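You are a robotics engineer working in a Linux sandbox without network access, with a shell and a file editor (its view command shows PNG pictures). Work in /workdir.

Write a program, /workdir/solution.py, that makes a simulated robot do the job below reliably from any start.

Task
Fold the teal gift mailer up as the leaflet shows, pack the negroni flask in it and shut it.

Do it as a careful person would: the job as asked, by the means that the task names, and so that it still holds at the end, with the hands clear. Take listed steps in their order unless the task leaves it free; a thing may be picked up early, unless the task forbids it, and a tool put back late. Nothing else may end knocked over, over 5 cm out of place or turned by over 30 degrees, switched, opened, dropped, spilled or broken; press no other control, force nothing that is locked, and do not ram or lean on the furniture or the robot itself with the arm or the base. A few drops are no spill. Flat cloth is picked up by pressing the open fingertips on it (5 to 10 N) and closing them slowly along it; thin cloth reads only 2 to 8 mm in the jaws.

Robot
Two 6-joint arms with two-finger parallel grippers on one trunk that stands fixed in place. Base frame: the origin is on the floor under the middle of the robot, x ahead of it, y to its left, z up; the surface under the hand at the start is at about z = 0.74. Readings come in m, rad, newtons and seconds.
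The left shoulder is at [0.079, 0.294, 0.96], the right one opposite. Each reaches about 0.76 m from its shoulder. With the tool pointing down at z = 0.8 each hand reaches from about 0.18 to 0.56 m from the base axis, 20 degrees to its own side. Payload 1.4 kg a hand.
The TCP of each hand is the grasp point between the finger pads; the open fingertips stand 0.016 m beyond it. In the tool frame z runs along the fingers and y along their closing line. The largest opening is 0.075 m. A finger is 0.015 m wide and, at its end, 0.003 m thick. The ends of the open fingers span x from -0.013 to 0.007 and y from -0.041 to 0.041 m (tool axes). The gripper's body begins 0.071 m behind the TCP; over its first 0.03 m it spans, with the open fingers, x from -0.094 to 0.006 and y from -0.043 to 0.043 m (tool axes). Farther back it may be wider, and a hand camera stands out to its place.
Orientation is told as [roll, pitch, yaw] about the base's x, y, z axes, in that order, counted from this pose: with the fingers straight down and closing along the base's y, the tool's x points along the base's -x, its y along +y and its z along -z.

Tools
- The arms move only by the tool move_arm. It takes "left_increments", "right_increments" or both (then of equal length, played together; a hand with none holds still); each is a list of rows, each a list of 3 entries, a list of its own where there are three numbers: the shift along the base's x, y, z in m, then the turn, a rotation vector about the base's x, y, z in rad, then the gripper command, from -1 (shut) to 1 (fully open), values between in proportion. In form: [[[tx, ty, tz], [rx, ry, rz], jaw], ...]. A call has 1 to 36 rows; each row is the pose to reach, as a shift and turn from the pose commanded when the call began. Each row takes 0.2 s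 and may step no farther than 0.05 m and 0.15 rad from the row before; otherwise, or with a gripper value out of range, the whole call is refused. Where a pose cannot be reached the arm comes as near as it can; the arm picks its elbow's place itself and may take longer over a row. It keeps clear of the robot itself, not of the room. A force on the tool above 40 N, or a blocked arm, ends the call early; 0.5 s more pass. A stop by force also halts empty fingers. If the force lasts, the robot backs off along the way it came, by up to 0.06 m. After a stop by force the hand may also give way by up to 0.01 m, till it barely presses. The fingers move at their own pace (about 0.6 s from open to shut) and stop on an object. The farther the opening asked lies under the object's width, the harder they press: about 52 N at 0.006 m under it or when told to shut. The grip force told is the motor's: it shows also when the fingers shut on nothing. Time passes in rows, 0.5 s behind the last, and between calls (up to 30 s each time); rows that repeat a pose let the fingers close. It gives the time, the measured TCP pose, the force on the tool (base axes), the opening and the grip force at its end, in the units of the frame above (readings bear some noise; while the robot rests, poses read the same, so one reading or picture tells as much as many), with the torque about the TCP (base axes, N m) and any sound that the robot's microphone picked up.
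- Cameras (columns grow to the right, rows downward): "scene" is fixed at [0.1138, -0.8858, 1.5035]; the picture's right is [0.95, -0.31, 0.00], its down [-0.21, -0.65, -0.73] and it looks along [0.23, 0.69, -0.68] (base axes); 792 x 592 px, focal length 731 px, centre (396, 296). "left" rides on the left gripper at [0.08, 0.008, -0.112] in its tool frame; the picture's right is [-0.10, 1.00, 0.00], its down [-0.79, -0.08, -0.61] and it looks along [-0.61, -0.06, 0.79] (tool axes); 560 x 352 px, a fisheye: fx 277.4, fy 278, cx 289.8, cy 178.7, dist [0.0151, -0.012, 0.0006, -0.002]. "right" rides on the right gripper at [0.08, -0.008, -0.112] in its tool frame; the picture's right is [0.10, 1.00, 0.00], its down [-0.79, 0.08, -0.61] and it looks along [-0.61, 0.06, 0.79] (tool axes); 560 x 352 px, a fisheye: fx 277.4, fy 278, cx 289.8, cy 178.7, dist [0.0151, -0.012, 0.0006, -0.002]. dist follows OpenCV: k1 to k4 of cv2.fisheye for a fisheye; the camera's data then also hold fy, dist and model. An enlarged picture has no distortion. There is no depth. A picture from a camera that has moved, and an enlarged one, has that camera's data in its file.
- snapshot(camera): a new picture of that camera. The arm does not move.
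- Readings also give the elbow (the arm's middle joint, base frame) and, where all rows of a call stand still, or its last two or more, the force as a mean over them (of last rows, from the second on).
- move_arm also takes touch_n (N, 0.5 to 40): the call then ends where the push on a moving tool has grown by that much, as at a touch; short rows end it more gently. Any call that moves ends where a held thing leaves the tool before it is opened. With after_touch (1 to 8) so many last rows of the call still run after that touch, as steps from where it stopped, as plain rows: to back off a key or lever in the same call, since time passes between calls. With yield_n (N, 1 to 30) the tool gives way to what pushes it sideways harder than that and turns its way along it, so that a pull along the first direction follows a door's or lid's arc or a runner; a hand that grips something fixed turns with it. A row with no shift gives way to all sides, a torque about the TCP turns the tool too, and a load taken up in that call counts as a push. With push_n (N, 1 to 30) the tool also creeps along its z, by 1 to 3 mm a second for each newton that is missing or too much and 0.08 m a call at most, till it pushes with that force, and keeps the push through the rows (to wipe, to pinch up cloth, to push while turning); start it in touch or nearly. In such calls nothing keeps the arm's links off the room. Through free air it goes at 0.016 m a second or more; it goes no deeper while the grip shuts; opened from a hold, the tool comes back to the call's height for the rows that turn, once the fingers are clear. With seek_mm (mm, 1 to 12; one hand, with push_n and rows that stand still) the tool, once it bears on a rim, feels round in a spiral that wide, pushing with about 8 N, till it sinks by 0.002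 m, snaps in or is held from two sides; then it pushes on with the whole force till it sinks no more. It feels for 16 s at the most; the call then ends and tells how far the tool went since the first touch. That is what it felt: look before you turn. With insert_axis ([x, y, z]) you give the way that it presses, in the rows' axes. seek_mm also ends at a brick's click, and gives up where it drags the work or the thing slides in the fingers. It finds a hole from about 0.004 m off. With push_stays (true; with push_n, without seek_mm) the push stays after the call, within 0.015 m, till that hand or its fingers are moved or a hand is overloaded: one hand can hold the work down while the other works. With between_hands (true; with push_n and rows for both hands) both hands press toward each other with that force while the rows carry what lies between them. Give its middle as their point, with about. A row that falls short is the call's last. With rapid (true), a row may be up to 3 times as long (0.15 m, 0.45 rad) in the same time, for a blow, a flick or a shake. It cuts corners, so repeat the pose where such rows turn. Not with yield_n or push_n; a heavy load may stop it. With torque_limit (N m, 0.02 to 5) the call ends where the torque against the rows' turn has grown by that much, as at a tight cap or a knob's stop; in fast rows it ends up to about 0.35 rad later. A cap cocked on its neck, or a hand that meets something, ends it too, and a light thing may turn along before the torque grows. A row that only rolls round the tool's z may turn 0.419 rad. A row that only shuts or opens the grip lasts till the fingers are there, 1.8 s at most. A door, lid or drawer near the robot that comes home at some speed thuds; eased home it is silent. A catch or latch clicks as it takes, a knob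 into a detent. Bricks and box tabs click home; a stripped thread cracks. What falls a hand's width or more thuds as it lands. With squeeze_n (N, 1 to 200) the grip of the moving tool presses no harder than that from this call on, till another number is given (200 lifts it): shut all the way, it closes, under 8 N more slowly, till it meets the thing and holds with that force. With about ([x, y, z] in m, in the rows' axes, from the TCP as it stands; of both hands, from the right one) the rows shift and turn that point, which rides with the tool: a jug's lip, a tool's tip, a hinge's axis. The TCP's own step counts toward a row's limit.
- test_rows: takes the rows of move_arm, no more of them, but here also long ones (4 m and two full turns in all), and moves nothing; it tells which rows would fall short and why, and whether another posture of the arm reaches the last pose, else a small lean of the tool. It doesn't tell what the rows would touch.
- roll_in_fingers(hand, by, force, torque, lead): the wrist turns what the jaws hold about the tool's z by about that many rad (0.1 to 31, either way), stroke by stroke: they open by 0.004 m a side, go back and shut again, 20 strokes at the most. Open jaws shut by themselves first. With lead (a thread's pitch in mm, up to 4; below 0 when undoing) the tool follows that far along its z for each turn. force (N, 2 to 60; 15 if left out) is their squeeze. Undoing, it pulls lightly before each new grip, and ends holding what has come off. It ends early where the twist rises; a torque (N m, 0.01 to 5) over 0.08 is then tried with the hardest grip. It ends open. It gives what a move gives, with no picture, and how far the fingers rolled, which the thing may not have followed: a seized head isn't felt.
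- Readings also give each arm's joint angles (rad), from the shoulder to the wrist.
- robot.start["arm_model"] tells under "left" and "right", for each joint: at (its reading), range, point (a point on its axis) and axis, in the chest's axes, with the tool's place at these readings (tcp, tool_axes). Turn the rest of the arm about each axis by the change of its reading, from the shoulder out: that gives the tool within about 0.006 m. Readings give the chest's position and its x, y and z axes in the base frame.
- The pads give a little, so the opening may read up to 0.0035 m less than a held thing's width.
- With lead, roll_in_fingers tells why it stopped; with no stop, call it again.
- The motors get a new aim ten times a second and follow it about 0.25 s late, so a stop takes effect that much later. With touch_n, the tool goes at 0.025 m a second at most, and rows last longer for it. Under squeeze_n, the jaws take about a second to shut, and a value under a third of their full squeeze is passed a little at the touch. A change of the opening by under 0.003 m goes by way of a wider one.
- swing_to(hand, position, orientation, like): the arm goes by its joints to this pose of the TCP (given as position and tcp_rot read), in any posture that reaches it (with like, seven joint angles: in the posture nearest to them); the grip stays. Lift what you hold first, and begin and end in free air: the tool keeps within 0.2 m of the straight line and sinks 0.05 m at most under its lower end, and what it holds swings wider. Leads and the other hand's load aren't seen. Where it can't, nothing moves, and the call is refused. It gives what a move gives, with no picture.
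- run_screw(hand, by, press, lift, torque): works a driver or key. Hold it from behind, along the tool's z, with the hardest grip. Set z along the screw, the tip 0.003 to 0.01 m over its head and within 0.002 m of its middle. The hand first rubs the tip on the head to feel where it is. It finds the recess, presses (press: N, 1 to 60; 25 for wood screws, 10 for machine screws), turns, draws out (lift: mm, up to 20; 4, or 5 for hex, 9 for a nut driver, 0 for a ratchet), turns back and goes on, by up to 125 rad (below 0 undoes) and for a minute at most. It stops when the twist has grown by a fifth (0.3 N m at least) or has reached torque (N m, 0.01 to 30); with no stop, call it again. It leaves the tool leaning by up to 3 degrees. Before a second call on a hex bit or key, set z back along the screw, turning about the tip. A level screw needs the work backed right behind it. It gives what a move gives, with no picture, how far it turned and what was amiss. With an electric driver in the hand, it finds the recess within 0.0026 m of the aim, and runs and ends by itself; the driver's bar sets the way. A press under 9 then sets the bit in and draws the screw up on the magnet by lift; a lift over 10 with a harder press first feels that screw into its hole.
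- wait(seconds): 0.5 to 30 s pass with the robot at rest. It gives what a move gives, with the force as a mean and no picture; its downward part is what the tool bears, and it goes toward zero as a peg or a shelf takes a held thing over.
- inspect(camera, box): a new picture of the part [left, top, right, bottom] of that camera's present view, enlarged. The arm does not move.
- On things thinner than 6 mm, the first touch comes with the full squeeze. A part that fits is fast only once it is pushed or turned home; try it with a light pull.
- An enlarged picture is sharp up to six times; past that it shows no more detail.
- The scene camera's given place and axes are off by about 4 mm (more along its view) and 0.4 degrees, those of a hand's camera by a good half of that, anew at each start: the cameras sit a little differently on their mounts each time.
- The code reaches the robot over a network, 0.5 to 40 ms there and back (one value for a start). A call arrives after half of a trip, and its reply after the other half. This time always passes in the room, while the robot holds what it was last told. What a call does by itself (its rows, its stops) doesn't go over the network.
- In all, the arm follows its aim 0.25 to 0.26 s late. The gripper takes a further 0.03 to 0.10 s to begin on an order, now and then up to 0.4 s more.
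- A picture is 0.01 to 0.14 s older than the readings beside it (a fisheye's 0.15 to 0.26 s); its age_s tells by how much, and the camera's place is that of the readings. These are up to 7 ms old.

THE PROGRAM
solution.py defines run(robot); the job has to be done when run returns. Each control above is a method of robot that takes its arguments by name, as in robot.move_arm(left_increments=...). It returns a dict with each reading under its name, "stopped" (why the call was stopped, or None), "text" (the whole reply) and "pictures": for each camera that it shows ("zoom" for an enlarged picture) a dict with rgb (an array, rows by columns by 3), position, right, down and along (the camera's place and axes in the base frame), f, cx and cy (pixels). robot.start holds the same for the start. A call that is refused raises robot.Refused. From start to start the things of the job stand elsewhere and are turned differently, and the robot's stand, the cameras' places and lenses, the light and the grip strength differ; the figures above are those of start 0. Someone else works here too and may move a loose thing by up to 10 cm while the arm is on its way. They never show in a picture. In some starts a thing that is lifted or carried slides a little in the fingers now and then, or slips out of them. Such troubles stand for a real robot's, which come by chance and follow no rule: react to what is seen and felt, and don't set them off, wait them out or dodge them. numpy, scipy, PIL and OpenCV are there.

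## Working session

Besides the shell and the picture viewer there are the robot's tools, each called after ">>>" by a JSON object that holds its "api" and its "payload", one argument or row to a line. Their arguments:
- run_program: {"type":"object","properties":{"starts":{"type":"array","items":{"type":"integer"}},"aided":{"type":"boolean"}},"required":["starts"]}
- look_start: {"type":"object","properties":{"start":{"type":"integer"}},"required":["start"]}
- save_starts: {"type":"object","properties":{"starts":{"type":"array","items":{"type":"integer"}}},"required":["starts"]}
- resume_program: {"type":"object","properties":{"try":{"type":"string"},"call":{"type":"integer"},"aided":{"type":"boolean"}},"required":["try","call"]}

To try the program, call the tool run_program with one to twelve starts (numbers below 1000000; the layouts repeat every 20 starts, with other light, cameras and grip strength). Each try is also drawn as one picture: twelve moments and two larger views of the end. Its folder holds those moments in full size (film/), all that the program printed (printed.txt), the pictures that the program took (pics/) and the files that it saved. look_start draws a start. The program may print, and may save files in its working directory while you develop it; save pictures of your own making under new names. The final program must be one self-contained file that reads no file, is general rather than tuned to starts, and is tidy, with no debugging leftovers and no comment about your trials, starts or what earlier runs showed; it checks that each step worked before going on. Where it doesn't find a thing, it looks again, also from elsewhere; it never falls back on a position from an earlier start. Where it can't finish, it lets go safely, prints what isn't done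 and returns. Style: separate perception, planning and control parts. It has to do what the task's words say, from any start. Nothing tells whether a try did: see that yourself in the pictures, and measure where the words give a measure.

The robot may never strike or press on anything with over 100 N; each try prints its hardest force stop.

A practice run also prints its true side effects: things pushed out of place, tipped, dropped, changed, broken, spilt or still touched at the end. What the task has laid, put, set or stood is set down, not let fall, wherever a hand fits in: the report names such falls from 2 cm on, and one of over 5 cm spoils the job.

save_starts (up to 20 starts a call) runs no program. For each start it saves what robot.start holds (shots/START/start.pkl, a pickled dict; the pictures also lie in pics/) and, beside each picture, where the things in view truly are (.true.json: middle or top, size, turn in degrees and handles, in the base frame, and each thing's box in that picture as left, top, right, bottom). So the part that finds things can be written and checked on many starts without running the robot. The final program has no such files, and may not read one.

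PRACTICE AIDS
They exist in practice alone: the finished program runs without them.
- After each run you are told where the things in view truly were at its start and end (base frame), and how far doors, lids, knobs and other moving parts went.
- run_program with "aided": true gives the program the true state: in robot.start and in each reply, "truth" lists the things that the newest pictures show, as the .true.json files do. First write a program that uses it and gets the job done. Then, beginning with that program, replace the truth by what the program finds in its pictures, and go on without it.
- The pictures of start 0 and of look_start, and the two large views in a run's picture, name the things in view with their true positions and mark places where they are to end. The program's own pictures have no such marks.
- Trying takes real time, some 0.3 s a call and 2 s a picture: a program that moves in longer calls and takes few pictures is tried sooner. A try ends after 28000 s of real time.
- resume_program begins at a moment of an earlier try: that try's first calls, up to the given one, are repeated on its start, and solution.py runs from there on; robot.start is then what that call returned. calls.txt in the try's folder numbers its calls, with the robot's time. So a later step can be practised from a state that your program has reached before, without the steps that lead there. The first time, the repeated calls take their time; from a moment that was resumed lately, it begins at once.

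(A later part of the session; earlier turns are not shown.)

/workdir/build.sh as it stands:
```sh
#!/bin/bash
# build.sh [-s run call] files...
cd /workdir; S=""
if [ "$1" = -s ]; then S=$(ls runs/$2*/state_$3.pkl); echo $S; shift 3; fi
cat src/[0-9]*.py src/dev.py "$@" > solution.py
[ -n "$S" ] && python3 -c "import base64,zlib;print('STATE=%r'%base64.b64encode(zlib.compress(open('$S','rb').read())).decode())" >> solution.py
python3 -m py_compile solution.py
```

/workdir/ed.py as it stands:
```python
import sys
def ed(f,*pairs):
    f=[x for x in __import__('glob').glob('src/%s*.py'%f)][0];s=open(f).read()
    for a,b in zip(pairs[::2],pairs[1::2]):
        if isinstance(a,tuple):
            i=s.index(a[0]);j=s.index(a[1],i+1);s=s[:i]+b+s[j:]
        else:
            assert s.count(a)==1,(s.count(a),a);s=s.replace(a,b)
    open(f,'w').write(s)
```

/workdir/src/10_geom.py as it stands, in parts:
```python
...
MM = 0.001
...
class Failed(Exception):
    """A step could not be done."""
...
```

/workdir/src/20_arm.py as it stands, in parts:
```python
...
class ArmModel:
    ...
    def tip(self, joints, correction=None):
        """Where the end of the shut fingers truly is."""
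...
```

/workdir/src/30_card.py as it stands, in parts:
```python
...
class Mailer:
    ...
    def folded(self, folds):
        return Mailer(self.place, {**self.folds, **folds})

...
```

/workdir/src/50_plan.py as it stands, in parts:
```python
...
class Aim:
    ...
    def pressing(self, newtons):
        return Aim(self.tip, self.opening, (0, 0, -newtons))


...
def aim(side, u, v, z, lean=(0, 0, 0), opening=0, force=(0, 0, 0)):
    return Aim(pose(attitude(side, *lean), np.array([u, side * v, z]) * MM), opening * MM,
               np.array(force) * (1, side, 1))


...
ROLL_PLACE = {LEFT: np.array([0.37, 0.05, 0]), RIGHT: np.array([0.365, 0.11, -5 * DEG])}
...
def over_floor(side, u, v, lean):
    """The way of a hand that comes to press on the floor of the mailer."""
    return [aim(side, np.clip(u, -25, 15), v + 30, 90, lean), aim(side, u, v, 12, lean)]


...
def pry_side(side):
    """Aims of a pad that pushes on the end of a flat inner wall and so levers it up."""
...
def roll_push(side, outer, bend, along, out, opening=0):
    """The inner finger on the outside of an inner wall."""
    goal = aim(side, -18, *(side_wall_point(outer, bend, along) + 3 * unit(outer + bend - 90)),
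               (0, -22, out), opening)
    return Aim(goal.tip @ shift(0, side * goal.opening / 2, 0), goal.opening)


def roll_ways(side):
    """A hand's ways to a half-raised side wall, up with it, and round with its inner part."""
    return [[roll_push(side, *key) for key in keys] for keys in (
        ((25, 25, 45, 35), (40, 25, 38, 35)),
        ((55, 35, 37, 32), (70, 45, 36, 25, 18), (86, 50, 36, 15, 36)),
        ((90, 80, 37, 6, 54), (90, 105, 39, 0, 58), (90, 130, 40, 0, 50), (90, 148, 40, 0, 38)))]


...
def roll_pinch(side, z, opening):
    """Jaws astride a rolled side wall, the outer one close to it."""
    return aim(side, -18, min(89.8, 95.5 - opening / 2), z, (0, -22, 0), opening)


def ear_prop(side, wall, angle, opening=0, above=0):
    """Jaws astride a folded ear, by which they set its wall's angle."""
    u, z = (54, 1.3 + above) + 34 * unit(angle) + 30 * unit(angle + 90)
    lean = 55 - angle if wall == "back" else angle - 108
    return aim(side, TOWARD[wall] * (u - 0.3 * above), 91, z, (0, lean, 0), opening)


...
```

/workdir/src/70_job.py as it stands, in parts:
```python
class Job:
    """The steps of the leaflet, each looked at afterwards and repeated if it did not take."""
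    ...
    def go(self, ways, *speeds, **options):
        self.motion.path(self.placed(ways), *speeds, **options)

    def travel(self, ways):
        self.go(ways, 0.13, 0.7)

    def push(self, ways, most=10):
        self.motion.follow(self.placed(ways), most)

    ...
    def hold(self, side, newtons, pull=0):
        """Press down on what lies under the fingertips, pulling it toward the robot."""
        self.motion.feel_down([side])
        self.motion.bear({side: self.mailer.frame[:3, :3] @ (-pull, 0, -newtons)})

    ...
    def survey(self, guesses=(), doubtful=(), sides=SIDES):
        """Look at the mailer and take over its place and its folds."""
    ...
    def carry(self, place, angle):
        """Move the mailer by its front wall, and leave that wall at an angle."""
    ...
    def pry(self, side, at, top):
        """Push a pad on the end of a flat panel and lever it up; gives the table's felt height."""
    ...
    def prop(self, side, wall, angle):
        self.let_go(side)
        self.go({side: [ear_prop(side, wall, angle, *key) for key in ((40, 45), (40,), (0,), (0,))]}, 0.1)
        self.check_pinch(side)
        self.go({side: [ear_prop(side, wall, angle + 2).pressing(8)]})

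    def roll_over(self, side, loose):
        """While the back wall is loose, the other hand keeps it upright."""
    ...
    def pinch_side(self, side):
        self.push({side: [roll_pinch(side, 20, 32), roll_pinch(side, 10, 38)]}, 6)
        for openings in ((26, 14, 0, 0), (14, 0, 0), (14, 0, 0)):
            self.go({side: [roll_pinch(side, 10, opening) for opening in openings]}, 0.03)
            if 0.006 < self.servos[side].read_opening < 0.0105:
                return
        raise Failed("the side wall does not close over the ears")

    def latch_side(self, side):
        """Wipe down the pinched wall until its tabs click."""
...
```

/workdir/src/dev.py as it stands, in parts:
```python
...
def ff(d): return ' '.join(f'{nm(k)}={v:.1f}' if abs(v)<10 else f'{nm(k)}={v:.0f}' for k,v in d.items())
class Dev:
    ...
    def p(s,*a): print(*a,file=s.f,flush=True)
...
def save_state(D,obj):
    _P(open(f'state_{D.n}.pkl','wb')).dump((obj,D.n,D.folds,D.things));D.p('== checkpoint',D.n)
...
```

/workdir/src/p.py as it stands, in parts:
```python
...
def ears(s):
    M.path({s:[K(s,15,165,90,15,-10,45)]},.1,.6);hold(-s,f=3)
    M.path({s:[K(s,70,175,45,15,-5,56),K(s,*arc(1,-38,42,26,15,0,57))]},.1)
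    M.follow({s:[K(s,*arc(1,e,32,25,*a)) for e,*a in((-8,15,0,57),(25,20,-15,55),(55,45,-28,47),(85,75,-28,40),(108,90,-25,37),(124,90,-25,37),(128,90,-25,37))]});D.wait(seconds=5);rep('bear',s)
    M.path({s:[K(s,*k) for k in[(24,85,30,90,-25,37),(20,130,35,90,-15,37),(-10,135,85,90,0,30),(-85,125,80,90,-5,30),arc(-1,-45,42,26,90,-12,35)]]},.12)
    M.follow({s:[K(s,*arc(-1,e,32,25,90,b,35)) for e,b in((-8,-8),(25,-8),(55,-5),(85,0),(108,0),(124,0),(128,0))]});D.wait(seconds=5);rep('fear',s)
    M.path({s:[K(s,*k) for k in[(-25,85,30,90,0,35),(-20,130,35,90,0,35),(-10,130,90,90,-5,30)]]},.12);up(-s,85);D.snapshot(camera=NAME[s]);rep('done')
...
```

>>> {"api": "resume_program", "payload": {
  "try": "078_start0",
  "call": 225,
  "aided": true
}}

```text
start 0: the program ran to its end; ended at 556 s after 124 calls; force stops 0; side effects: none; picture: runs/079_start0/film.png
truly, at the start (base frame, m): teal gift mailer middle [0.29, -0.026, 0.741], turned -94.0 degrees; negroni flask middle [0.45, 0.341, 0.753], turned 97.0 degrees; teal gift mailer inside top [0.294, -0.026, 0.743], turned -94.0 degrees; teal gift mailer left inner wall middle [0.303, 0.156, 0.741], turned to 0.0 degrees (shut 90.0, open 0.0); teal gift mailer left wall top middle [0.301, 0.126, 0.741], turned to 0.0 degrees (shut 90.0, open 0.0); teal gift mailer left outer wall middle [0.299, 0.095, 0.741], turned to -0.0 degrees (shut 90.0, open 0.0); teal gift mailer left back ear middle [0.378, 0.082, 0.741], turned to 0.0 degrees (shut 90.0, open 0.0); teal gift mailer right outer wall middle [0.282, -0.146, 0.741], turned to -0.0 degrees (shut 90.0, open 0.0); teal gift mailer right front ear middle [0.203, -0.133, 0.741], turned to -0.0 degrees (shut 90.0, open 0.0); teal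 gift mailer front wall middle [0.209, -0.02, 0.741], turned to 0.0 degrees (shut 90.0, open 0.0); teal gift mailer left front ear middle [0.218, 0.093, 0.741], turned to -0.0 degrees (shut 90.0, open 0.0); teal gift mailer right wall top middle [0.28, -0.177, 0.741], turned to 0.0 degrees (shut 90.0, open 0.0); teal gift mailer left lid wing middle [0.459, 0.065, 0.741], turned to 0.0 degrees (shut 90.0, open 0.0); teal gift mailer right back ear middle [0.363, -0.144, 0.741], turned to 0.0 degrees (shut 90.0, open 0.0); teal gift mailer back wall middle [0.372, -0.031, 0.741], turned to -0.0 degrees (shut 90.0, open 0.0); teal gift mailer right inner wall middle [0.278, -0.207, 0.741], turned to 0.0 degrees (shut 90.0, open 0.0)
truly, at the end (base frame, m): teal gift mailer middle [0.388, 0.048, 0.741], turned -88.0 degrees; negroni flask middle [0.289, 0.443, 0.753], turned 90.0 degrees; teal gift mailer inside top [0.392, 0.048, 0.743], turned -88.0 degrees; teal gift mailer left inner wall middle [0.385, 0.151, 0.802], turned to 72.2 degrees (shut 90.0, open 0.0); teal gift mailer left wall top middle [0.384, 0.176, 0.788], turned to 32.6 degrees (shut 90.0, open 0.0); teal gift mailer left front ear middle [0.35, 0.141, 0.771], turned to 79.4 degrees (shut 90.0, open 0.0); teal gift mailer right front ear middle [0.356, -0.047, 0.771], turned to 79.6 degrees (shut 90.0, open 0.0); teal gift mailer left outer wall middle [0.385, 0.159, 0.763], turned to 51.6 degrees (shut 90.0, open 0.0); teal gift mailer left lid wing middle [0.465, 0.153, 0.847], turned to -1.4 degrees (shut 90.0, open 0.0); teal gift mailer right wall top middle [0.393, -0.104, 0.742], turned to 0.9 degrees (shut 90.0, open 0.0); teal gift mailer left back ear middle [0.423, 0.145, 0.772],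 turned to 76.4 degrees (shut 90.0, open 0.0); teal gift mailer right outer wall middle [0.392, -0.073, 0.742], turned to 0.8 degrees (shut 90.0, open 0.0); teal gift mailer right inner wall middle [0.394, -0.134, 0.744], turned to 0.9 degrees (shut 90.0, open 0.0); teal gift mailer right back ear middle [0.429, -0.045, 0.772], turned to 78.9 degrees (shut 90.0, open 0.0); teal gift mailer right lid wing middle [0.471, -0.051, 0.847], turned to 0.6 degrees (shut 90.0, open 0.0); teal gift mailer front wall middle [0.33, 0.046, 0.768], turned to 80.8 degrees (shut 90.0, open 0.0)
truly, parts that move: teal gift mailer left inner wall turns from 90 (shut) to 0 (open) degrees: 0 at the start, -1.5 to 123 on the way, 72.2 at the end; teal gift mailer left wall top turns from 90 (shut) to 0 (open) degrees: 0 at the start, -1.6 to 66.7 on the way, 32.6 at the end; teal gift mailer left outer wall turns from 90 (shut) to 0 (open) degrees: -0 at the start, -4.2 to 90.5 on the way, 51.6 at the end; teal gift mailer left back ear turns from 90 (shut) to 0 (open) degrees: 0 at the start, -3.6 to 130.1 on the way, 76.4 at the end; teal gift mailer right outer wall turns from 90 (shut) to 0 (open) degrees: -0 at the start, -0 to 2.7 on the way, 0.8 at the end; teal gift mailer right front ear turns from 90 (shut) to 0 (open) degrees: -0 at the start, -9.9 to 138.1 on the way, 79.6 at the end; teal gift mailer front wall turns from 90 (shut) to 0 (open) degrees: 0 at the start, 0 to 139.5 on the way, 80.8 at the end; teal gift mailer left front ear turns from 90 (shut) to 0 (open) degrees: -0 at the start, -12.2 to 130.7 on the way, 79.4 at the end
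```

```bash
cd /workdir; ls runs | tail -3; grep -v -E 'swing|feel_down' runs/079_start0/dev.txt | cut -c1-170 | sed -n '23,100p'
```

```text
078_start5
078_start7
079_start0
255 roll_over>raise_side>push  l[-19,68,91] e[-1,-2,-0] F[-3,2,2] o0.0 | Lfear=88 Louter=86 Lbear=88 (383,46,-1.0) 
257 roll_over>raise_side  l[-17,115,94] e[1,2,-2] F[2,0,-1] o0.0 | Linner=2.9 Ltop=28 Lfear=82 Louter=65 Lbear=80 (383,46,-1.0) 
258 roll_over  l[-18,159,75] e[-0,1,-1] F[-2,-1,1] o0.0 | Ltop=24 Louter=46 Lfear=75 Lbear=75 (383,46,-1.0) 
259 roll_over>prop>let_go  r[-29,46,90] e[1,-3,0] F[1,0,-2] o0.0 |  (383,46,-1.0) 
260 roll_over>prop  r[33,90,40] e[0,-1,-1] F[-4,-2,1] o2.2 | Rbear=89 (384,48,-1.0) 
261 roll_over>prop  r[31,90,39] e[-1,-1,-1] F[1,1,9] o2.2 |  (384,48,-1.0) 
262 roll_over>push  l[-17,130,92] e[1,-0,2] F[1,0,-2] o0.0 | Lfear=79 Louter=59 Lbear=78 (384,48,-1.0) 
263 roll_over>push  l[-17,106,92] e[0,-2,2] F[-0,-0,-1] o17.4 | Ltop=30 Lfear=85 Louter=77 Lbear=85 (384,47,0.0) 
264 roll_over>push  l[-16,87,86] e[1,-1,1] F[-4,1,3] o36.4 | Linner=6.6 Ltop=39 Lfear=89 Louter=89 Lbear=90 (383,47,0.0) 
265 roll_over  r[21,91,32] e[-1,-0,-1] F[-0,2,5] o2.2 | back=89 (384,47,0.0) 
266 roll_over>push  l[-18,79,69] e[-0,-1,1] F[-3,1,3] o54.6 | Linner=14 Ltop=60 Lfear=96 (382,45,1.0) 
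267 roll_over>push  l[-18,79,53] e[0,1,-0] F[-0,1,2] o57.4 | Ltop=67 Linner=36 Lfear=98 (382,45,1.0) 
268 roll_over>push  l[-18,79,35] e[0,-0,-1] F[-0,0,4] o49.6 | Ltop=63 Linner=66 Lfear=95 (382,45,1.0) 
269 roll_over>push  l[-18,79,25] e[0,-3,-1] F[0,-1,2] o37.5 | Linner=82 Lfear=89 (382,45,1.0) 
270 pinch_side>push  l[-17,79,19] e[1,-0,-1] F[0,-1,3] o31.9 | Linner=94 Ltop=58 (382,45,1.0) 
271 pinch_side>push  l[-18,78,8] e[0,1,-2] F[-2,1,2] o37.8 | Ltop=56 (382,45,1.0) 
272 pinch_side  l[-18,89,10] e[-0,-1,-0] F[4,-3,-0] o8.4 | Linner=122 Rbear=91 back=91 (382,45,1.0) tilt2
273 prop>let_go  r[9,89,91] e[3,-2,1] F[0,-0,-2] o40.3 | Ltop=58 Rbear=79 (381,45,-1.0) 
274 prop  r[-29,91,39] e[0,0,0] F[-1,-3,0] o2.2 | Rfear=90 front=80 (380,45,-1.0) 
275 prop  r[-27,91,37] e[1,-0,-1] F[-5,-2,7] o2.2 |  (380,47,0.0) tilt2
276 roll_side  l[-17,91,10] e[1,1,0] F[-3,2,-0] o9.0 | Linner=120 (381,47,0.0) tilt2
277 roll_side  r[-19,90,30] e[2,-1,-2] F[-2,-2,4] o2.2 | Ltop=61 front=92 (384,48,0.0) tilt2
278 latch_side  l[-17,90,10] e[1,1,-0] F[2,-0,-2] o9.0 |  (384,48,0.0) tilt2
279 latch_side  l[-20,91,2] e[-2,1,-3] F[-4,2,21] o9.5 |  (383,47,1.0) 
280 latch_side  l[-20,89,9] e[-2,-0,-1] F[1,0,-4] o12.9 | Linner=117 Ltop=59 back=81 (382,47,1.0) 
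281 latch_side  l[-20,91,9] e[-2,1,-1] F[4,-2,-1] o8.4 | Linner=120 (382,47,1.0) 
282 latch_side  l[-18,90,10] e[0,0,0] F[-1,1,1] o9.0 |  (383,47,1.0) 
283 latch_side  l[-23,91,0] e[-5,2,-5] F[-3,2,28] o9.5 |  (382,47,1.0) 
284 latch_side  l[-18,90,11] e[0,1,1] F[1,-0,-4] o12.9 | Linner=118 (382,47,1.0) 
285 latch_side  l[-18,91,11] e[-0,1,1] F[1,-1,-0] o8.4 | Linner=121 (382,47,1.0) 
286 latch_side  l[-19,90,9] e[-1,0,-1] F[-3,2,3] o8.7 |  (382,47,1.0) 
287 latch_side  l[-22,92,-1] e[-4,2,-6] F[-2,1,27] o9.2 | Linner=119 (382,47,1.0) 
288 latch_side  l[-19,89,9] e[-1,-0,-1] F[0,0,-4] o12.9 |  (381,46,1.0) 
289 latch_side  l[-19,90,9] e[-1,0,-1] F[4,-2,-0] o8.4 | Linner=121 (381,46,1.0) 
290 latch_side  l[-20,92,2] e[-2,2,-2] F[-3,0,17] o9.2 |  (381,46,1.0) 
291 latch_side  l[-33,89,91] e[2,-1,1] F[0,1,-1] o60.5 | Linner=71 Ltop=33 Louter=52 Lbear=77 (375,45,1.0) 
292 let_go  r[-36,90,91] e[0,-2,1] F[-0,-1,-2] o40.3 | Rfear=80 Lfear=81 front=83 (375,45,1.0) 
293 roll_side  l[-16,84,87] e[2,-4,2] F[2,-2,-1] o0.0 | front=81 (375,45,1.0) 
## 296 fit (370,47,1.0) front=79 back=76 Lfear=72 Lbear=74 Louter=49 Ltop=41 Linner=64 Rfear=77 Rbear=78 a=0.85 2s
##   true (-5,2,-0.0) Linner=71 Ltop=33 Lfear=79 back=81
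298 carry  l[-59,28,23] e[-0,0,-1] F[0,-1,4] o2.2 |  (374,45,2.0) 
299 carry  l[-55,27,85] e[-1,-1,0] F[2,-0,-2] o30.2 | front=83 Louter=49 (383,46,0.0) 
## 302 fit (379,48,0.2) front=81 back=75 Lfear=74 Lbear=73 Louter=47 Ltop=40 Linner=65 Rfear=76 Rbear=78 a=0.86 1s
##   true (-4,2,0.2) Linner=71 Ltop=33 Rfear=80 Lfear=80
## 305 fit (379,47,0.1) front=81 back=76 lid=-3.4 Lfear=74 Lbear=73 Louter=45 Ltop=45 Linner=61 Rfear=75 Rbear=78 a=0.86 1s
##   true (-4,1,0.1) Linner=71 Ltop=33 Louter=49 Rfear=80 Lfear=80
306 roll_over>travel  l[-25,198,110] e[0,-2,-0] F[-3,0,0] o29.7 r[-18,51,10] e[-3,1,-2] F[-1,-3,1] o0.0 |  (383,46,0.0) 
309 roll_over>hold>bear  r[-17,51,3] e[-2,1,-3] F[-5,-2,25] o0.0 |  (384,46,0.0) 
310 roll_over  l[-26,104,48] e[-3,-0,-2] F[-1,0,1] o75.0 |  (384,46,0.0) 
311 roll_over>prop>let_go  r[-28,49,90] e[1,-1,0] F[0,0,-2] o0.0 |  (384,46,0.0) 
312 roll_over>prop  r[31,91,41] e[-1,-0,0] F[-4,-2,1] o2.0 | Rbear=89 back=74 (385,46,0.0) 
313 roll_over>prop  r[29,91,40] e[-2,0,-1] F[-0,1,10] o2.0 | back=76 (385,46,0.0) 
314 roll_over>push  l[-22,94,57] e[1,-0,1] F[0,-0,-3] o72.0 | Louter=54 (385,47,0.0) 
315 roll_over>push  l[-22,75,61] e[-0,-0,0] F[-1,2,-4] o72.0 | Lfear=86 Louter=76 Lbear=85 front=80 (385,46,0.0) 
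316 roll_over>push  l[-22,66,55] e[-2,1,-1] F[-3,1,0] o66.1 | Lfear=89 Louter=88 Lbear=89 (385,46,1.0) 
317 roll_over  r[20,91,32] e[-2,0,-1] F[-1,1,7] o2.0 | Louter=84 (384,46,1.0) 
318 roll_over>push  l[-19,68,48] e[-0,-3,0] F[-3,2,1] o50.1 | Rbear=91 Linner=74 Louter=88 back=92 (385,41,1.0) 
319 roll_over>push  l[-17,73,42] e[1,-2,1] F[-2,1,1] o46.2 | Linner=85 Ltop=40 Louter=83 (385,41,1.0) 
320 roll_over>push  l[-14,75,32] e[4,-3,1] F[-1,-1,2] o42.3 | Linner=97 Louter=86 (385,41,1.0) 
321 roll_over>push  l[-15,80,26] e[3,-2,0] F[1,-0,3] o38.4 | Linner=105 (385,41,1.0) 
322 pinch_side>push  l[-18,80,19] e[-0,1,-1] F[-2,1,2] o32.5 | Linner=109 Louter=89 Ltop=48 (386,41,1.0) 
323 pinch_side>push  l[-20,80,9] e[-2,4,-1] F[-2,2,2] o38.4 |  (386,41,1.0) 
324 pinch_side  l[-19,89,9] e[-1,-1,-1] F[2,-1,0] o8.4 | Linner=123 Ltop=56 (387,43,0.0) 
325 prop>let_go  r[8,88,90] e[1,-3,0] F[2,-0,-2] o40.3 | Rbear=79 Lwing=-2.3 (387,43,0.0) 
326 prop  r[-29,92,39] e[0,1,-1] F[-2,-2,2] o2.2 | Rfear=90 (387,43,0.0) 
327 prop  r[-26,92,37] e[1,1,-2] F[-5,-2,9] o2.2 |  (388,44,0.0) 
328 roll_side  l[-18,90,9] e[0,0,-1] F[-1,-0,0] o9.0 | Linner=120 Ltop=59 (388,44,0.0) 
329 roll_side  r[-17,91,31] e[4,0,-2] F[-4,-1,9] o2.2 | Ltop=61 front=92 (392,46,1.0) 
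330 latch_side  l[-17,90,10] e[1,0,0] F[1,-1,0] o9.0 |  (391,46,1.0) 
331 latch_side  l[-19,90,3] e[-1,1,-2] F[0,0,18] o9.0 |  (391,46,1.0) 
332 latch_side  l[-18,88,11] e[-0,-1,1] F[4,-2,-2] o13.2 | Linner=117 Ltop=58 back=81 (391,46,1.0) 
333 latch_side  l[-18,90,10] e[-0,1,0] F[2,-2,-0] o8.4 | Linner=121 (391,46,1.0) 
334 latch_side  l[-18,90,10] e[-0,0,-0] F[-1,-1,0] o9.0 |  (391,46,1.0) 
335 latch_side  l[-20,91,0] e[-2,2,-5] F[-4,2,27] o9.2 | Ltop=60 (391,46,1.0) 
336 latch_side  l[-18,89,11] e[-0,-0,1] F[1,-1,-3] o12.6 | Linner=118 Ltop=58 (390,46,1.0) 
337 latch_side  l[-18,91,10] e[0,1,0] F[3,-3,1] o8.4 | Linner=121 (390,46,1.0) 
338 latch_side  l[-19,90,9] e[-1,0,-1] F[2,-2,-0] o8.7 |  (390,46,1.0) 
339 latch_side  l[-22,92,-1] e[-4,2,-6] F[-3,0,27] o9.2 | Linner=118 Ltop=62 (390,46,1.0) 
```

```bash
cd /workdir && for k in 2 7 10 18; do echo $k; awk '/^#### step 9/{p=1} p&&/^[0-9]+ roll_side/{q++} q>=3{print} q&&/lock_side  /{if(++n>2)exit}' runs/078_start$k/dev.txt | sed 's/.*| //; s/(.*//' | tr '\n' ';'; echo; done
cat > /tmp/x1.py <<'E'
STOP=10
def st(t): D.p('>>',t,ff({k:D.fresh.get(k,-1) for k in ('front','back',('outer',1),('top',1),('inner',1),('front ear',1),('back ear',1))}),D.fresh.get('back'),D.fresh.get('front'))
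def roll_side(self,side):
    self.carry(ROLL_PLACE[side], 90);self.roll_over(side,True);st('rolled');save_state(D,(J,9))
    for a in (92,90,88,86,84):
        self.go({-side:[ear_prop(-side,'back',a).pressing(8)]*3});st(a)
    self.go({-side:[ear_prop(-side,'back',90).pressing(8)]*3});st(90)
    self.pinch_side(side);st('pinch')
    self.latch_side(side);st('end')
Job.roll_side=roll_side
E
./build.sh -s 078_start0 225 src/z.py /tmp/x1.py
```

```text
2
 ;Lfear=82 Louter=60 ;Ltop=26 Lfear=87 Louter=79 Lbear=86 back=75 ;Linner=14 Ltop=37 Lfear=90 Louter=90 Lbear=93 ;Lbear=90 back=90 ;Rbear=92 Ltop=59 Linner=23 ;Ltop=66 Linner=41 ;Linner=59 Ltop=71 ;Linner=72 ;Linner=78 Ltop=76 ;Linner=74 Louter=88 ;Louter=90 Linner=112 Ltop=68 ; ;Linner=109 Ltop=71 ;
7
 ;Lfear=80 Louter=60 Lbear=78 ;Ltop=28 Lfear=86 Louter=80 Lbear=86 ;Linner=7.2 Ltop=37 Lfear=91 Louter=90 Lbear=92 back=73 ;Lbear=89 back=88 ;Linner=15 Ltop=62 Lfear=95 ;Ltop=68 Linner=33 ;Linner=64 Lfear=90 Louter=88 ;Linner=76 ;Linner=91 Ltop=62 ;Linner=88 ;Louter=90 Linner=119 ;front=81 ; ;
10
 ;Louter=59 back=75 ;Ltop=29 Lfear=86 Louter=77 Lbear=85 ;Linner=8.5 Ltop=37 Lfear=90 Louter=90 Lbear=92 ;Lbear=90 back=90 ;Rbear=92 Linner=26 Ltop=52 ;Ltop=67 Linner=34 Lfear=93 ;Ltop=77 Linner=53 Lfear=90 Louter=88 ;Linner=66 ;Lfear=93 Linner=78 Louter=90 Ltop=74 ;Lfear=89 Linner=75 Louter=88 ;Louter=90 Linner=112 Ltop=68 ; ;Linner=110 Ltop=70 ;
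18
 ;Lfear=82 Louter=62 ;Ltop=29 Lfear=86 Louter=78 Lbear=86 ;Linner=11 Ltop=37 Lfear=90 Louter=90 Lbear=92 ;Lbear=90 back=90 ;Rbear=91 Ltop=62 Linner=17 Lfear=94 ;Ltop=72 Linner=32 Lfear=96 ;Linner=54 Ltop=75 Lfear=91 Louter=88 ;Lfear=93 Linner=76 ; ;Lfear=89 Linner=74 ;Linner=112 Ltop=68 ; ; ;
runs/078_start0/state_225.pkl
```

>>> {"api": "resume_program", "payload": {
  "try": "078_start0",
  "call": 225,
  "aided": true
}}

```text
start 0: the program ran to its end; ended at 459 s after 67 calls; force stops 0; side effects: gift right back ear is still touched; gift lid is still touched; picture: runs/080_start0/film.png
truly, at the start (base frame, m): teal gift mailer middle [0.29, -0.026, 0.741], turned -94.0 degrees; negroni flask middle [0.45, 0.341, 0.753], turned 97.0 degrees; teal gift mailer inside top [0.294, -0.026, 0.743], turned -94.0 degrees; teal gift mailer left inner wall middle [0.303, 0.156, 0.741], turned to 0.0 degrees (shut 90.0, open 0.0); teal gift mailer left wall top middle [0.301, 0.126, 0.741], turned to 0.0 degrees (shut 90.0, open 0.0); teal gift mailer left outer wall middle [0.299, 0.095, 0.741], turned to -0.0 degrees (shut 90.0, open 0.0); teal gift mailer left back ear middle [0.378, 0.082, 0.741], turned to 0.0 degrees (shut 90.0, open 0.0); teal gift mailer right outer wall middle [0.282, -0.146, 0.741], turned to -0.0 degrees (shut 90.0, open 0.0); teal gift mailer right front ear middle [0.203, -0.133, 0.741], turned to -0.0 degrees (shut 90.0, open 0.0); teal gift mailer front wall middle [0.209, -0.02, 0.741], turned to 0.0 degrees (shut 90.0, open 0.0); teal gift mailer left front ear middle [0.218, 0.093, 0.741], turned to -0.0 degrees (shut 90.0, open 0.0); teal gift mailer right wall top middle [0.28, -0.177, 0.741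], turned to 0.0 degrees (shut 90.0, open 0.0); teal gift mailer left lid wing middle [0.459, 0.065, 0.741], turned to 0.0 degrees (shut 90.0, open 0.0); teal gift mailer right back ear middle [0.363, -0.144, 0.741], turned to 0.0 degrees (shut 90.0, open 0.0); teal gift mailer back wall middle [0.372, -0.031, 0.741], turned to -0.0 degrees (shut 90.0, open 0.0); teal gift mailer right inner wall middle [0.278, -0.207, 0.741], turned to 0.0 degrees (shut 90.0, open 0.0)
truly, at the end (base frame, m): teal gift mailer middle [0.386, 0.049, 0.742], turned -92.0 degrees; negroni flask middle [0.289, 0.443, 0.753], turned 90.0 degrees; teal gift mailer inside top [0.39, 0.048, 0.744], turned -92.0 degrees; teal gift mailer right back ear middle [0.414, -0.043, 0.767], turned to 88.3 degrees (shut 90.0, open 0.0); teal gift mailer right front ear middle [0.348, -0.045, 0.771], turned to 79.3 degrees (shut 90.0, open 0.0); teal gift mailer right outer wall middle [0.383, -0.072, 0.742], turned to 0.5 degrees (shut 90.0, open 0.0); teal gift mailer left inner wall middle [0.389, 0.151, 0.803], turned to 72.0 degrees (shut 90.0, open 0.0); teal gift mailer right wall top middle [0.382, -0.103, 0.742], turned to 1.0 degrees (shut 90.0, open 0.0); teal gift mailer left front ear middle [0.354, 0.144, 0.772], turned to 79.5 degrees (shut 90.0, open 0.0); teal gift mailer left wall top middle [0.39, 0.176, 0.789], turned to 33.3 degrees (shut 90.0, open 0.0); teal gift mailer right lid wing middle [0.441, -0.056, 0.85], turned to -1.5 degrees (shut 90.0, open 0.0); teal gift mailer left outer wall middle [0.389, 0.159, 0.764], turned to 51.5 degrees (shut 90.0, open 0.0); teal gift mailer left lid wing middle [0.446, 0.148, 0.851], turned to -0.3 degrees (shut 90.0, open 0.0); teal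 gift mailer right inner wall middle [0.381, -0.134, 0.743], turned to 1.0 degrees (shut 90.0, open 0.0); teal gift mailer back wall middle [0.44, 0.047, 0.77], turned to 90.8 degrees (shut 90.0, open 0.0); teal gift mailer left back ear middle [0.419, 0.139, 0.768], turned to 87.1 degrees (shut 90.0, open 0.0)
truly, parts that move: teal gift mailer left inner wall turns from 90 (shut) to 0 (open) degrees: 0 at the start, 0 to 122.1 on the way, 72 at the end; teal gift mailer left wall top turns from 90 (shut) to 0 (open) degrees: 0 at the start, 0 to 67.3 on the way, 33.3 at the end; teal gift mailer left outer wall turns from 90 (shut) to 0 (open) degrees: -0 at the start, -0 to 90.5 on the way, 51.5 at the end; teal gift mailer left back ear turns from 90 (shut) to 0 (open) degrees: 0 at the start, 0 to 91.8 on the way, 87.1 at the end; teal gift mailer right outer wall turns from 90 (shut) to 0 (open) degrees: -0 at the start, -0 to 0.6 on the way, 0.5 at the end; teal gift mailer right front ear turns from 90 (shut) to 0 (open) degrees: -0 at the start, -0 to 79.6 on the way, 79.3 at the end; teal gift mailer front wall turns from 90 (shut) to 0 (open) degrees: 0 at the start, 0 to 83.2 on the way, 81.1 at the end; teal gift mailer left front ear turns from 90 (shut) to 0 (open) degrees: -0 at the start, -0 to 98.1 on the way, 79.5 at the end
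```

```bash
cd /workdir; awk '/>> rolled/{p=1} p' runs/080_start0/dev.txt | cut -c1-170 | head -40
```

```text
>> rolled front=77 back=89 Louter=88 Ltop=62 Linner=82 Lfear=90 Lbear=89 89.3 77.4
== checkpoint 269
270 roll_side  r[22,91,32] e[-0,-0,-2] F[-2,-0,5] o2.2 | Louter=88 Ltop=61 back=87 (386,48,0.0) 
>> 92 front=78 back=87 Louter=88 Ltop=61 Linner=82 Lfear=89 Lbear=89 87.1 77.5
271 roll_side  r[23,92,33] e[-1,1,-3] F[-4,-1,8] o2.2 |  (386,48,0.0) 
>> 90 front=78 back=85 Louter=88 Ltop=61 Linner=82 Lfear=89 Lbear=89 85.4 77.6
272 roll_side  r[25,92,34] e[-0,1,-3] F[-4,-2,7] o2.2 | back=83 (386,48,0.0) 
>> 88 front=78 back=83 Louter=88 Ltop=61 Linner=82 Lfear=89 Lbear=89 83.2 77.6
273 roll_side  r[26,92,35] e[-1,1,-3] F[-3,-2,7] o2.2 | back=81 (386,48,-1.0) 
>> 86 front=78 back=81 Louter=88 Ltop=61 Linner=82 Lfear=89 Lbear=89 81.1 77.6
274 roll_side  r[27,92,35] e[-1,1,-3] F[-4,-2,7] o2.2 |  (386,48,-1.0) 
>> 84 front=78 back=80 Louter=88 Ltop=61 Linner=82 Lfear=89 Lbear=89 79.5 77.6
275 roll_side  r[23,91,33] e[-1,-0,-2] F[1,2,4] o2.2 | back=85 (386,48,-1.0) 
>> 90 front=78 back=85 Louter=88 Ltop=61 Linner=82 Lfear=89 Lbear=89 85.3 77.6
276 pinch_side>push  l[-17,79,20] e[1,-1,-0] F[-3,2,2] o32.5 | Linner=94 Ltop=57 (386,47,0.0) 
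277 pinch_side>push  l[-18,77,10] e[-0,1,0] F[0,-0,3] o38.6 |  (386,47,0.0) 
278 pinch_side  l[-17,88,10] e[1,-1,0] F[4,-4,0] o8.4 | Louter=90 Linner=122 back=87 (386,45,0.0) tilt2
>> pinch front=79 back=87 Louter=90 Ltop=57 Linner=122 Lfear=90 Lbear=90 87.4 78.6
279 latch_side  l[-17,88,11] e[1,-2,1] F[0,-1,0] o9.5 |  (386,45,0.0) tilt2
280 latch_side  l[-19,90,2] e[-1,0,-3] F[-4,1,20] o9.2 | Ltop=59 front=80 (386,45,0.0) 
281 latch_side  l[-17,88,11] e[1,-1,1] F[0,-0,-4] o12.9 | Linner=119 Ltop=56 back=90 (386,47,-1.0) tilt3
282 latch_side  l[-17,89,11] e[1,-0,1] F[4,-2,-0] o8.7 | Linner=121 (386,46,0.0) tilt3
283 latch_side  l[-17,89,11] e[1,-0,1] F[4,-2,-0] o8.7 |  (386,46,0.0) tilt3
284 latch_side  l[-21,91,1] e[-3,2,-4] F[-2,0,28] o8.7 | Linner=120 Ltop=60 (386,46,0.0) 
285 latch_side  l[-16,89,10] e[2,-0,-0] F[1,0,-6] o13.4 | Ltop=57 (387,47,-2.0) tilt2
286 latch_side  l[-18,90,10] e[-0,0,-0] F[3,-3,-4] o8.7 |  (385,47,-1.0) tilt2
287 latch_side  l[-18,90,10] e[-0,1,-0] F[3,-3,-3] o8.7 |  (385,47,-1.0) tilt2
288 latch_side  l[-24,93,-1] e[-6,3,-6] F[-3,0,28] o8.7 | Ltop=60 (386,46,0.0) 
289 latch_side  l[-20,88,10] e[-2,-1,-0] F[0,-0,-4] o13.4 | Ltop=57 (386,48,-1.0) 
290 latch_side  l[-19,91,10] e[-1,1,-0] F[1,-1,-3] o8.7 | Linner=121 (386,47,-1.0) 
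291 latch_side  l[-22,91,4] e[-4,1,-0] F[-7,3,26] o8.7 | Ltop=60 (386,46,0.0) 
292 latch_side  l[-31,88,93] e[4,-1,3] F[-0,0,-1] o60.2 | Linner=72 Lfear=80 Ltop=33 Louter=52 Lbear=87 (386,49,-2.0) 
>> end front=-1.0 back=91 Louter=52 Ltop=33 Linner=72 Lfear=80 Lbear=87 90.8 None
== checkpoint 292
#### DONE t=459 real=205
```

```bash
cd /workdir && cat > /tmp/x1.py <<'E'
STOP=10
def st(t): D.p('>>',t,[D.fresh.get(k) for k in ('front','back',('outer',1),('top',1),('inner',1))])
def roll_side(self,side):
    self.go({-side:[ear_prop(-side,'back',91).pressing(8)]*3})
    self.pinch_side(side);st('pinch')
    self.prop(-side, "front", 80);st('prop')
    self.go({side: [roll_pinch(side, 10, 0)] * 5}, squeeze_n=8);st('light')
    for a in (85,88,90):
        self.go({-side:[ear_prop(-side,'front',a).pressing(8)]*3});st(a)
    for z,f in ((9,8),(7,12),(5,16)):
        self.go({side: [roll_pinch(side, z, 0).pressing(f)]*4}, 0.01);st(z)
    D.snapshot(camera='scene');st('snap');D.snapshot(camera='left');st('snap')
Job.roll_side=roll_side
E
./build.sh -s 080_start0 269 src/z.py /tmp/x1.py
```

```text
runs/080_start0/state_269.pkl
```

>>> {"api": "resume_program", "payload": {
  "try": "080_start0",
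  "call": 269,
  "aided": true
}}

```text
start 0: the program ran to its end; ended at 444 s after 16 calls; force stops 0; side effects: gift is still touched; gift right front ear is still touched; gift left side is still touched; gift left inner is still touched; picture: runs/081_start0/film.png
truly, at the start (base frame, m): teal gift mailer middle [0.29, -0.026, 0.741], turned -94.0 degrees; negroni flask middle [0.45, 0.341, 0.753], turned 97.0 degrees; teal gift mailer inside top [0.294, -0.026, 0.743], turned -94.0 degrees; teal gift mailer left inner wall middle [0.303, 0.156, 0.741], turned to 0.0 degrees (shut 90.0, open 0.0); teal gift mailer left wall top middle [0.301, 0.126, 0.741], turned to 0.0 degrees (shut 90.0, open 0.0); teal gift mailer left outer wall middle [0.299, 0.095, 0.741], turned to -0.0 degrees (shut 90.0, open 0.0); teal gift mailer left back ear middle [0.378, 0.082, 0.741], turned to 0.0 degrees (shut 90.0, open 0.0); teal gift mailer right outer wall middle [0.282, -0.146, 0.741], turned to -0.0 degrees (shut 90.0, open 0.0); teal gift mailer right front ear middle [0.203, -0.133, 0.741], turned to -0.0 degrees (shut 90.0, open 0.0); teal gift mailer front wall middle [0.209, -0.02, 0.741], turned to 0.0 degrees (shut 90.0, open 0.0); teal gift mailer left front ear middle [0.218, 0.093, 0.741], turned to -0.0 degrees (shut 90.0, open 0.0); teal gift mailer right wall top middle [0.28, -0.177, 0.741], turned to 0.0 degrees (shut 90.0, open 0.0); teal gift mailer left lid wing middle [0.459, 0.065, 0.741], turned to 0.0 degrees (shut 90.0, open 0.0); teal gift mailer right back ear middle [0.363, -0.144, 0.741], turned to 0.0 degrees (shut 90.0, open 0.0); teal gift mailer back wall middle [0.372, -0.031, 0.741], turned to -0.0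 degrees (shut 90.0, open 0.0); teal gift mailer right inner wall middle [0.278, -0.207, 0.741], turned to 0.0 degrees (shut 90.0, open 0.0)
truly, at the end (base frame, m): teal gift mailer middle [0.385, 0.048, 0.741], turned -91.0 degrees; negroni flask middle [0.289, 0.443, 0.753], turned 90.0 degrees; teal gift mailer left front ear middle [0.356, 0.138, 0.768], turned to 89.8 degrees (shut 90.0, open 0.0); teal gift mailer right front ear middle [0.354, -0.042, 0.768], turned to 90.0 degrees (shut 90.0, open 0.0); teal gift mailer left outer wall middle [0.386, 0.141, 0.769], turned to 90.4 degrees (shut 90.0, open 0.0); teal gift mailer left inner wall middle [0.386, 0.135, 0.773], turned to 117.3 degrees (shut 90.0, open 0.0); teal gift mailer left wall top middle [0.386, 0.137, 0.798], turned to 62.4 degrees (shut 90.0, open 0.0); teal gift mailer left back ear middle [0.418, 0.137, 0.769], turned to 89.8 degrees (shut 90.0, open 0.0); teal gift mailer right outer wall middle [0.384, -0.073, 0.742], turned to 0.5 degrees (shut 90.0, open 0.0); teal gift mailer right back ear middle [0.417, -0.047, 0.769], turned to 78.9 degrees (shut 90.0, open 0.0); teal gift mailer right wall top middle [0.384, -0.104, 0.742], turned to 1.0 degrees (shut 90.0, open 0.0); teal gift mailer front wall middle [0.331, 0.048, 0.769], turned to 89.8 degrees (shut 90.0, open 0.0); teal gift mailer right inner wall middle [0.384, -0.134, 0.743], turned to 1.0 degrees (shut 90.0, open 0.0); teal gift mailer right lid wing middle [0.443, -0.055, 0.85], turned to 1.1 degrees (shut 90.0, open 0.0); teal gift mailer back wall middle [0.441, 0.047, 0.769], turned to 87.2 degrees (shut 90.0, open 0.0); teal gift mailer left lid wing middle [0.446, 0.149, 0.85], turned to 0.7 degrees (shut 90.0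, open 0.0)
truly, parts that move: teal gift mailer left inner wall turns from 90 (shut) to 0 (open) degrees: 0 at the start, 0 to 122.7 on the way, 117.3 at the end; teal gift mailer left wall top turns from 90 (shut) to 0 (open) degrees: 0 at the start, 0 to 67.3 on the way, 62.4 at the end; teal gift mailer left outer wall turns from 90 (shut) to 0 (open) degrees: -0 at the start, -0 to 90.5 on the way, 90.4 at the end; teal gift mailer left back ear turns from 90 (shut) to 0 (open) degrees: 0 at the start, 0 to 91.8 on the way, 89.8 at the end; teal gift mailer right outer wall turns from 90 (shut) to 0 (open) degrees: -0 at the start, -0 to 0.6 on the way, 0.5 at the end; teal gift mailer right front ear turns from 90 (shut) to 0 (open) degrees: -0 at the start, -0 to 90 on the way, 90 at the end; teal gift mailer front wall turns from 90 (shut) to 0 (open) degrees: 0 at the start, 0 to 89.8 on the way, 89.8 at the end; teal gift mailer left front ear turns from 90 (shut) to 0 (open) degrees: -0 at the start, -0 to 98.1 on the way, 89.8 at the end
```

```bash
cd /workdir; cat runs/081_start0/dev.txt | cut -c1-130 | head -40
```

```text
#### step 9 roll the left wall over t=424 real=0
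270 roll_side  r[23,91,32] e[-1,0,-3] F[-3,-1,8] o2.2 | Lfear=89 Linner=82 Rbear=90 Louter=88 Ltop=60 Rfear=79 Lbear=89 front=78 b
271 pinch_side>push  l[-16,80,20] e[2,0,0] F[-2,1,2] o32.2 | Linner=96 Ltop=55 (386,47,0.0) 
272 pinch_side>push  l[-19,76,9] e[-1,-0,-1] F[-0,1,2] o38.1 | Linner=93 (386,47,0.0) 
273 pinch_side  l[-18,89,10] e[0,-1,-0] F[4,-3,-4] o8.4 | Louter=90 Linner=123 (386,45,0.0) 
>> pinch [78.6, 87.2, 90.5, 56.6, 122.7]
274 prop>let_go  r[10,89,91] e[1,-2,1] F[0,-0,-2] o39.5 | Ltop=58 Rbear=79 (385,46,-1.0) 
275 prop  r[-29,91,40] e[2,0,-0] F[1,-0,1] o2.2 | Rfear=90 front=80 (385,46,-1.0) 
276 prop  r[-27,91,38] e[2,0,-2] F[-4,-1,8] o2.2 |  (385,48,0.0) 
>> prop [80.3, 87.2, 90.5, 57.8, 121.6]
277 roll_side  l[-18,91,10] e[-0,1,-0] F[2,-1,-3] o9.0 | Linner=120 (385,48,0.0) 
>> light [80.7, 87.2, 90.5, 59.3, 120.2]
278 roll_side  r[-24,92,37] e[3,1,-1] F[-2,-2,6] o2.2 | Ltop=61 front=83 (387,48,0.0) tilt2
>> 85 [82.8, 87.2, 90.4, 60.6, 119.0]
279 roll_side  r[-22,92,35] e[3,1,-2] F[0,-1,4] o2.2 | front=86 (387,48,0.0) 
>> 88 [85.8, 87.2, 90.4, 61.2, 118.4]
280 roll_side  r[-21,91,33] e[3,0,-2] F[-1,-1,4] o2.2 | front=88 (387,48,0.0) 
>> 90 [87.9, 87.2, 90.4, 61.2, 118.4]
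281 roll_side  l[-19,90,6] e[-1,0,-3] F[-1,0,6] o9.0 |  (386,48,0.0) 
>> 9 [89.4, 87.2, 90.4, 61.2, 118.4]
282 roll_side  l[-20,90,5] e[-2,1,-2] F[-2,1,16] o9.0 | Linner=118 (386,48,0.0) 
>> 7 [89.6, 87.2, 90.4, 61.7, 117.9]
283 roll_side  l[-20,90,3] e[-2,0,-2] F[-2,2,20] o9.0 |  (385,48,-1.0) 
>> 5 [89.8, 87.2, 90.4, 62.4, 117.3]
>> snap [89.8, 87.2, 90.4, 62.4, 117.3]
>> snap [89.8, 87.2, 90.4, 62.4, 117.3]
== checkpoint 285
#### DONE t=444 real=56
```

```bash
cd /workdir && cat > /tmp/e.py <<'E'
from ed import ed
ed('50',('def roll_ways','def reroll_ways'),'''def roll_ways(side, start):
    """A hand's ways to a side wall, and up with it until its inner part reaches over the ears."""
    keys = ((0, 11, 38, 45), (8, 24, 37, 45), (25, 36, 37, 42), (52, 40, 37, 34), (70, 45, 36, 25, 18),
            (86, 50, 36, 15, 36), (90, 80, 36, 6, 52), (90, 108, 37, 0, 50))
    if start < 25:
        come = [aim(side, -18, 230, 50, (0, -20, 40)), roll_push(side, 0, 8, 66, 45)]
    else:
        come, keys = [roll_push(side, start - 20, 25, 45, 35), roll_push(side, start - 5, 25, 38, 35)], keys[3:]
    return come, [roll_push(side, *key) for key in keys]


''',('            [at(*key) for key in ((start + 5','def roll_pinch'),'''            [at(*key) for key in ((start + 5, 42, 72), (76, 34, 70), (89, 24, 66), (89, 10, 50))]
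            + [roll_push(side, 89, 122, 38, 2, 43)])


''')
ed('70',('            self.pinch_side(side)\n','            self.latch_side'),'''            self.pinch_side(side)
''',('    def roll_over','    def pinch_side'),'''    def roll_over(self, side, loose):
        """Loose walls are set upright on the way, or their ears would stand too high."""
        self.travel({side: [aim(side, -25, 200, 110, (0, -16, 15), 30)],
                     -side: over_floor(-side, -15, 50, (0, -23, 9))})
        self.hold(-side, 17)
        for _ in range(self.TRIES):
            start, bend = self.mailer.folds["outer", side], self.mailer.bend(side)
            if start + bend > 14:
                break
            self.pry_side_up(side)
        else:
            raise Failed("the side wall stays flat")
        come, raising = (reroll_ways if bend > 65 else roll_ways)(side, start)
        self.go({side: come}, 0.1)
        self.push({side: raising})
        if loose:
            self.prop(-side, "front", 79, 97)
            self.prop(-side, "back", 74, 92)
        self.push({side: [roll_push(side, 90, *key) for key in ((130, 34, 0, 40), (148, 34, 0, 32))]}, 12)

    def pry_side_up(self, side):
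        top, inner, at = ("top", side), ("inner", side), pry_side(side)
        self.travel({side: [at(0, 10, 40)]})
        table = self.pry(side, at, 40)
        self.go({side: [at(bend, -4, table, newtons) for bend, newtons in ((52, 8), (64, 6), (74, 4))]}, 0.04)
        self.robot.wait(seconds=2)
        self.go({side: [at(60, -4, 0), at(45, -2, 0), at(35, 20, 0)]})
        self.survey([self.mailer.folded({top: 15, inner: 15})], [top], [side])

''','def prop(self, side, wall, angle):','def prop(self, side, wall, angle, upright):',
'[ear_prop(side, wall, angle + 2).pressing(8)]','[ear_prop(side, wall, part).pressing(8) for part in np.linspace(angle + 1, upright, 4)]')
ed('30','    def panel_frames(self):','''    def bend(self, side):
        """The angle between a side wall's outer and inner part."""
        return self.folds["top", side] + self.folds["inner", side]

    def panel_frames(self):''')
E
PYTHONPATH=. python3 /tmp/e.py
cat > /tmp/x1.py <<'E'
STOP=10
def st(t): D.p('>>',t,[D.fresh.get(k) for k in ('front','back',('outer',1),('top',1),('inner',1))])
def roll_side(self,side):
    self.go({-side:[ear_prop(-side,'back',91).pressing(8)]*3})
    self.pinch_side(side);st('pinch')
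    self.go({side: [roll_pinch(side, 10, 0)] * 5}, squeeze_n=8)
    self.prop(-side, "front", 80,93);st('prop')
    self.prop(-side, "back", 87,92);st('prop')
    for z,S in ((40,10),(40,14),(30,14)):
        self.go({side: [roll_pinch(side, h, 12) for h in [self.servos[side].tip()[2,3]/MM-740]*3+[z]]}, 0.03, squeeze_n=200);st('up')
        self.go({side: [roll_pinch(side, z, 0)] * 2});st('shut')
        self.go({side: [roll_pinch(side, z, 0)] * 5}, squeeze_n=S);st('light')
        self.go({side: [roll_pinch(side, z-d, 0).pressing(sh*S) for d,sh in ((1,1),(3,1.6),(5,1.9),(6,1.9))]}, 0.01);st(('wipe',z,S))
Job.roll_side=roll_side
E
./build.sh -s 080_start0 269 src/z.py /tmp/x1.py
```

```text
runs/080_start0/state_269.pkl
```

>>> {"api": "resume_program", "payload": {
  "try": "080_start0",
  "call": 269,
  "aided": true
}}

```text
start 0: the program ran to its end; ended at 466 s after 23 calls; force stops 0; side effects: gift right back ear is still touched; gift left side is still touched; gift left inner is still touched; picture: runs/082_start0/film.png
truly, at the start (base frame, m): teal gift mailer middle [0.29, -0.026, 0.741], turned -94.0 degrees; negroni flask middle [0.45, 0.341, 0.753], turned 97.0 degrees; teal gift mailer inside top [0.294, -0.026, 0.743], turned -94.0 degrees; teal gift mailer left inner wall middle [0.303, 0.156, 0.741], turned to 0.0 degrees (shut 90.0, open 0.0); teal gift mailer left wall top middle [0.301, 0.126, 0.741], turned to 0.0 degrees (shut 90.0, open 0.0); teal gift mailer left outer wall middle [0.299, 0.095, 0.741], turned to -0.0 degrees (shut 90.0, open 0.0); teal gift mailer left back ear middle [0.378, 0.082, 0.741], turned to 0.0 degrees (shut 90.0, open 0.0); teal gift mailer right outer wall middle [0.282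, -0.146, 0.741], turned to -0.0 degrees (shut 90.0, open 0.0); teal gift mailer right front ear middle [0.203, -0.133, 0.741], turned to -0.0 degrees (shut 90.0, open 0.0); teal gift mailer front wall middle [0.209, -0.02, 0.741], turned to 0.0 degrees (shut 90.0, open 0.0); teal gift mailer left front ear middle [0.218, 0.093, 0.741], turned to -0.0 degrees (shut 90.0, open 0.0); teal gift mailer right wall top middle [0.28, -0.177, 0.741], turned to 0.0 degrees (shut 90.0, open 0.0); teal gift mailer left lid wing middle [0.459, 0.065, 0.741], turned to 0.0 degrees (shut 90.0, open 0.0); teal gift mailer right back ear middle [0.363, -0.144, 0.741], turned to 0.0 degrees (shut 90.0, open 0.0); teal gift mailer back wall middle [0.372, -0.031, 0.741], turned to -0.0 degrees (shut 90.0, open 0.0); teal gift mailer right inner wall middle [0.278, -0.207, 0.741], turned to 0.0 degrees (shut 90.0, open 0.0)
truly, at the end (base frame, m): teal gift mailer middle [0.391, 0.048, 0.741], turned -90.0 degrees; negroni flask middle [0.289, 0.443, 0.753], turned 90.0 degrees; teal gift mailer inside top [0.395, 0.048, 0.743], turned -90.0 degrees; teal gift mailer left front ear middle [0.357, 0.138, 0.771], turned to 90.0 degrees (shut 90.0, open 0.0); teal gift mailer right back ear middle [0.42, -0.042, 0.767], turned to 90.3 degrees (shut 90.0, open 0.0); teal gift mailer left inner wall middle [0.391, 0.135, 0.773], turned to 118.5 degrees (shut 90.0, open 0.0); teal gift mailer left outer wall middle [0.391, 0.141, 0.769], turned to 90.4 degrees (shut 90.0, open 0.0); teal gift mailer left wall top middle [0.391, 0.138, 0.798], turned to 61.1 degrees (shut 90.0, open 0.0); teal gift mailer right front ear middle [0.356, -0.046, 0.771], turned to 79.4 degrees (shut 90.0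, open 0.0); teal gift mailer right outer wall middle [0.391, -0.073, 0.742], turned to 1.0 degrees (shut 90.0, open 0.0); teal gift mailer right wall top middle [0.39, -0.104, 0.743], turned to 1.1 degrees (shut 90.0, open 0.0); teal gift mailer right lid wing middle [0.442, -0.054, 0.85], turned to 0.7 degrees (shut 90.0, open 0.0); teal gift mailer front wall middle [0.333, 0.049, 0.768], turned to 81.3 degrees (shut 90.0, open 0.0); teal gift mailer right inner wall middle [0.39, -0.134, 0.744], turned to 1.0 degrees (shut 90.0, open 0.0); teal gift mailer back wall middle [0.444, 0.048, 0.769], turned to 91.5 degrees (shut 90.0, open 0.0); teal gift mailer left lid wing middle [0.444, 0.15, 0.85], turned to -2.1 degrees (shut 90.0, open 0.0)
truly, parts that move: teal gift mailer left inner wall turns from 90 (shut) to 0 (open) degrees: 0 at the start, 0 to 122.4 on the way, 118.5 at the end; teal gift mailer left wall top turns from 90 (shut) to 0 (open) degrees: 0 at the start, 0 to 61.5 on the way, 61.1 at the end; teal gift mailer left outer wall turns from 90 (shut) to 0 (open) degrees: -0 at the start, -0 to 90.5 on the way, 90.4 at the end; teal gift mailer left back ear turns from 90 (shut) to 0 (open) degrees: 0 at the start, 0 to 90 on the way, 89.9 at the end; teal gift mailer right outer wall turns from 90 (shut) to 0 (open) degrees: -0 at the start, -0 to 6.4 on the way, 1 at the end; teal gift mailer right front ear turns from 90 (shut) to 0 (open) degrees: -0 at the start, -0 to 89.1 on the way, 79.4 at the end; teal gift mailer front wall turns from 90 (shut) to 0 (open) degrees: 0 at the start, 0 to 81.3 on the way, 81.3 at the end; teal gift mailer left front ear turns from 90 (shut) to 0 (open) degrees: -0 at the start, -0 to 90 on the way, 90 at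 the end
```

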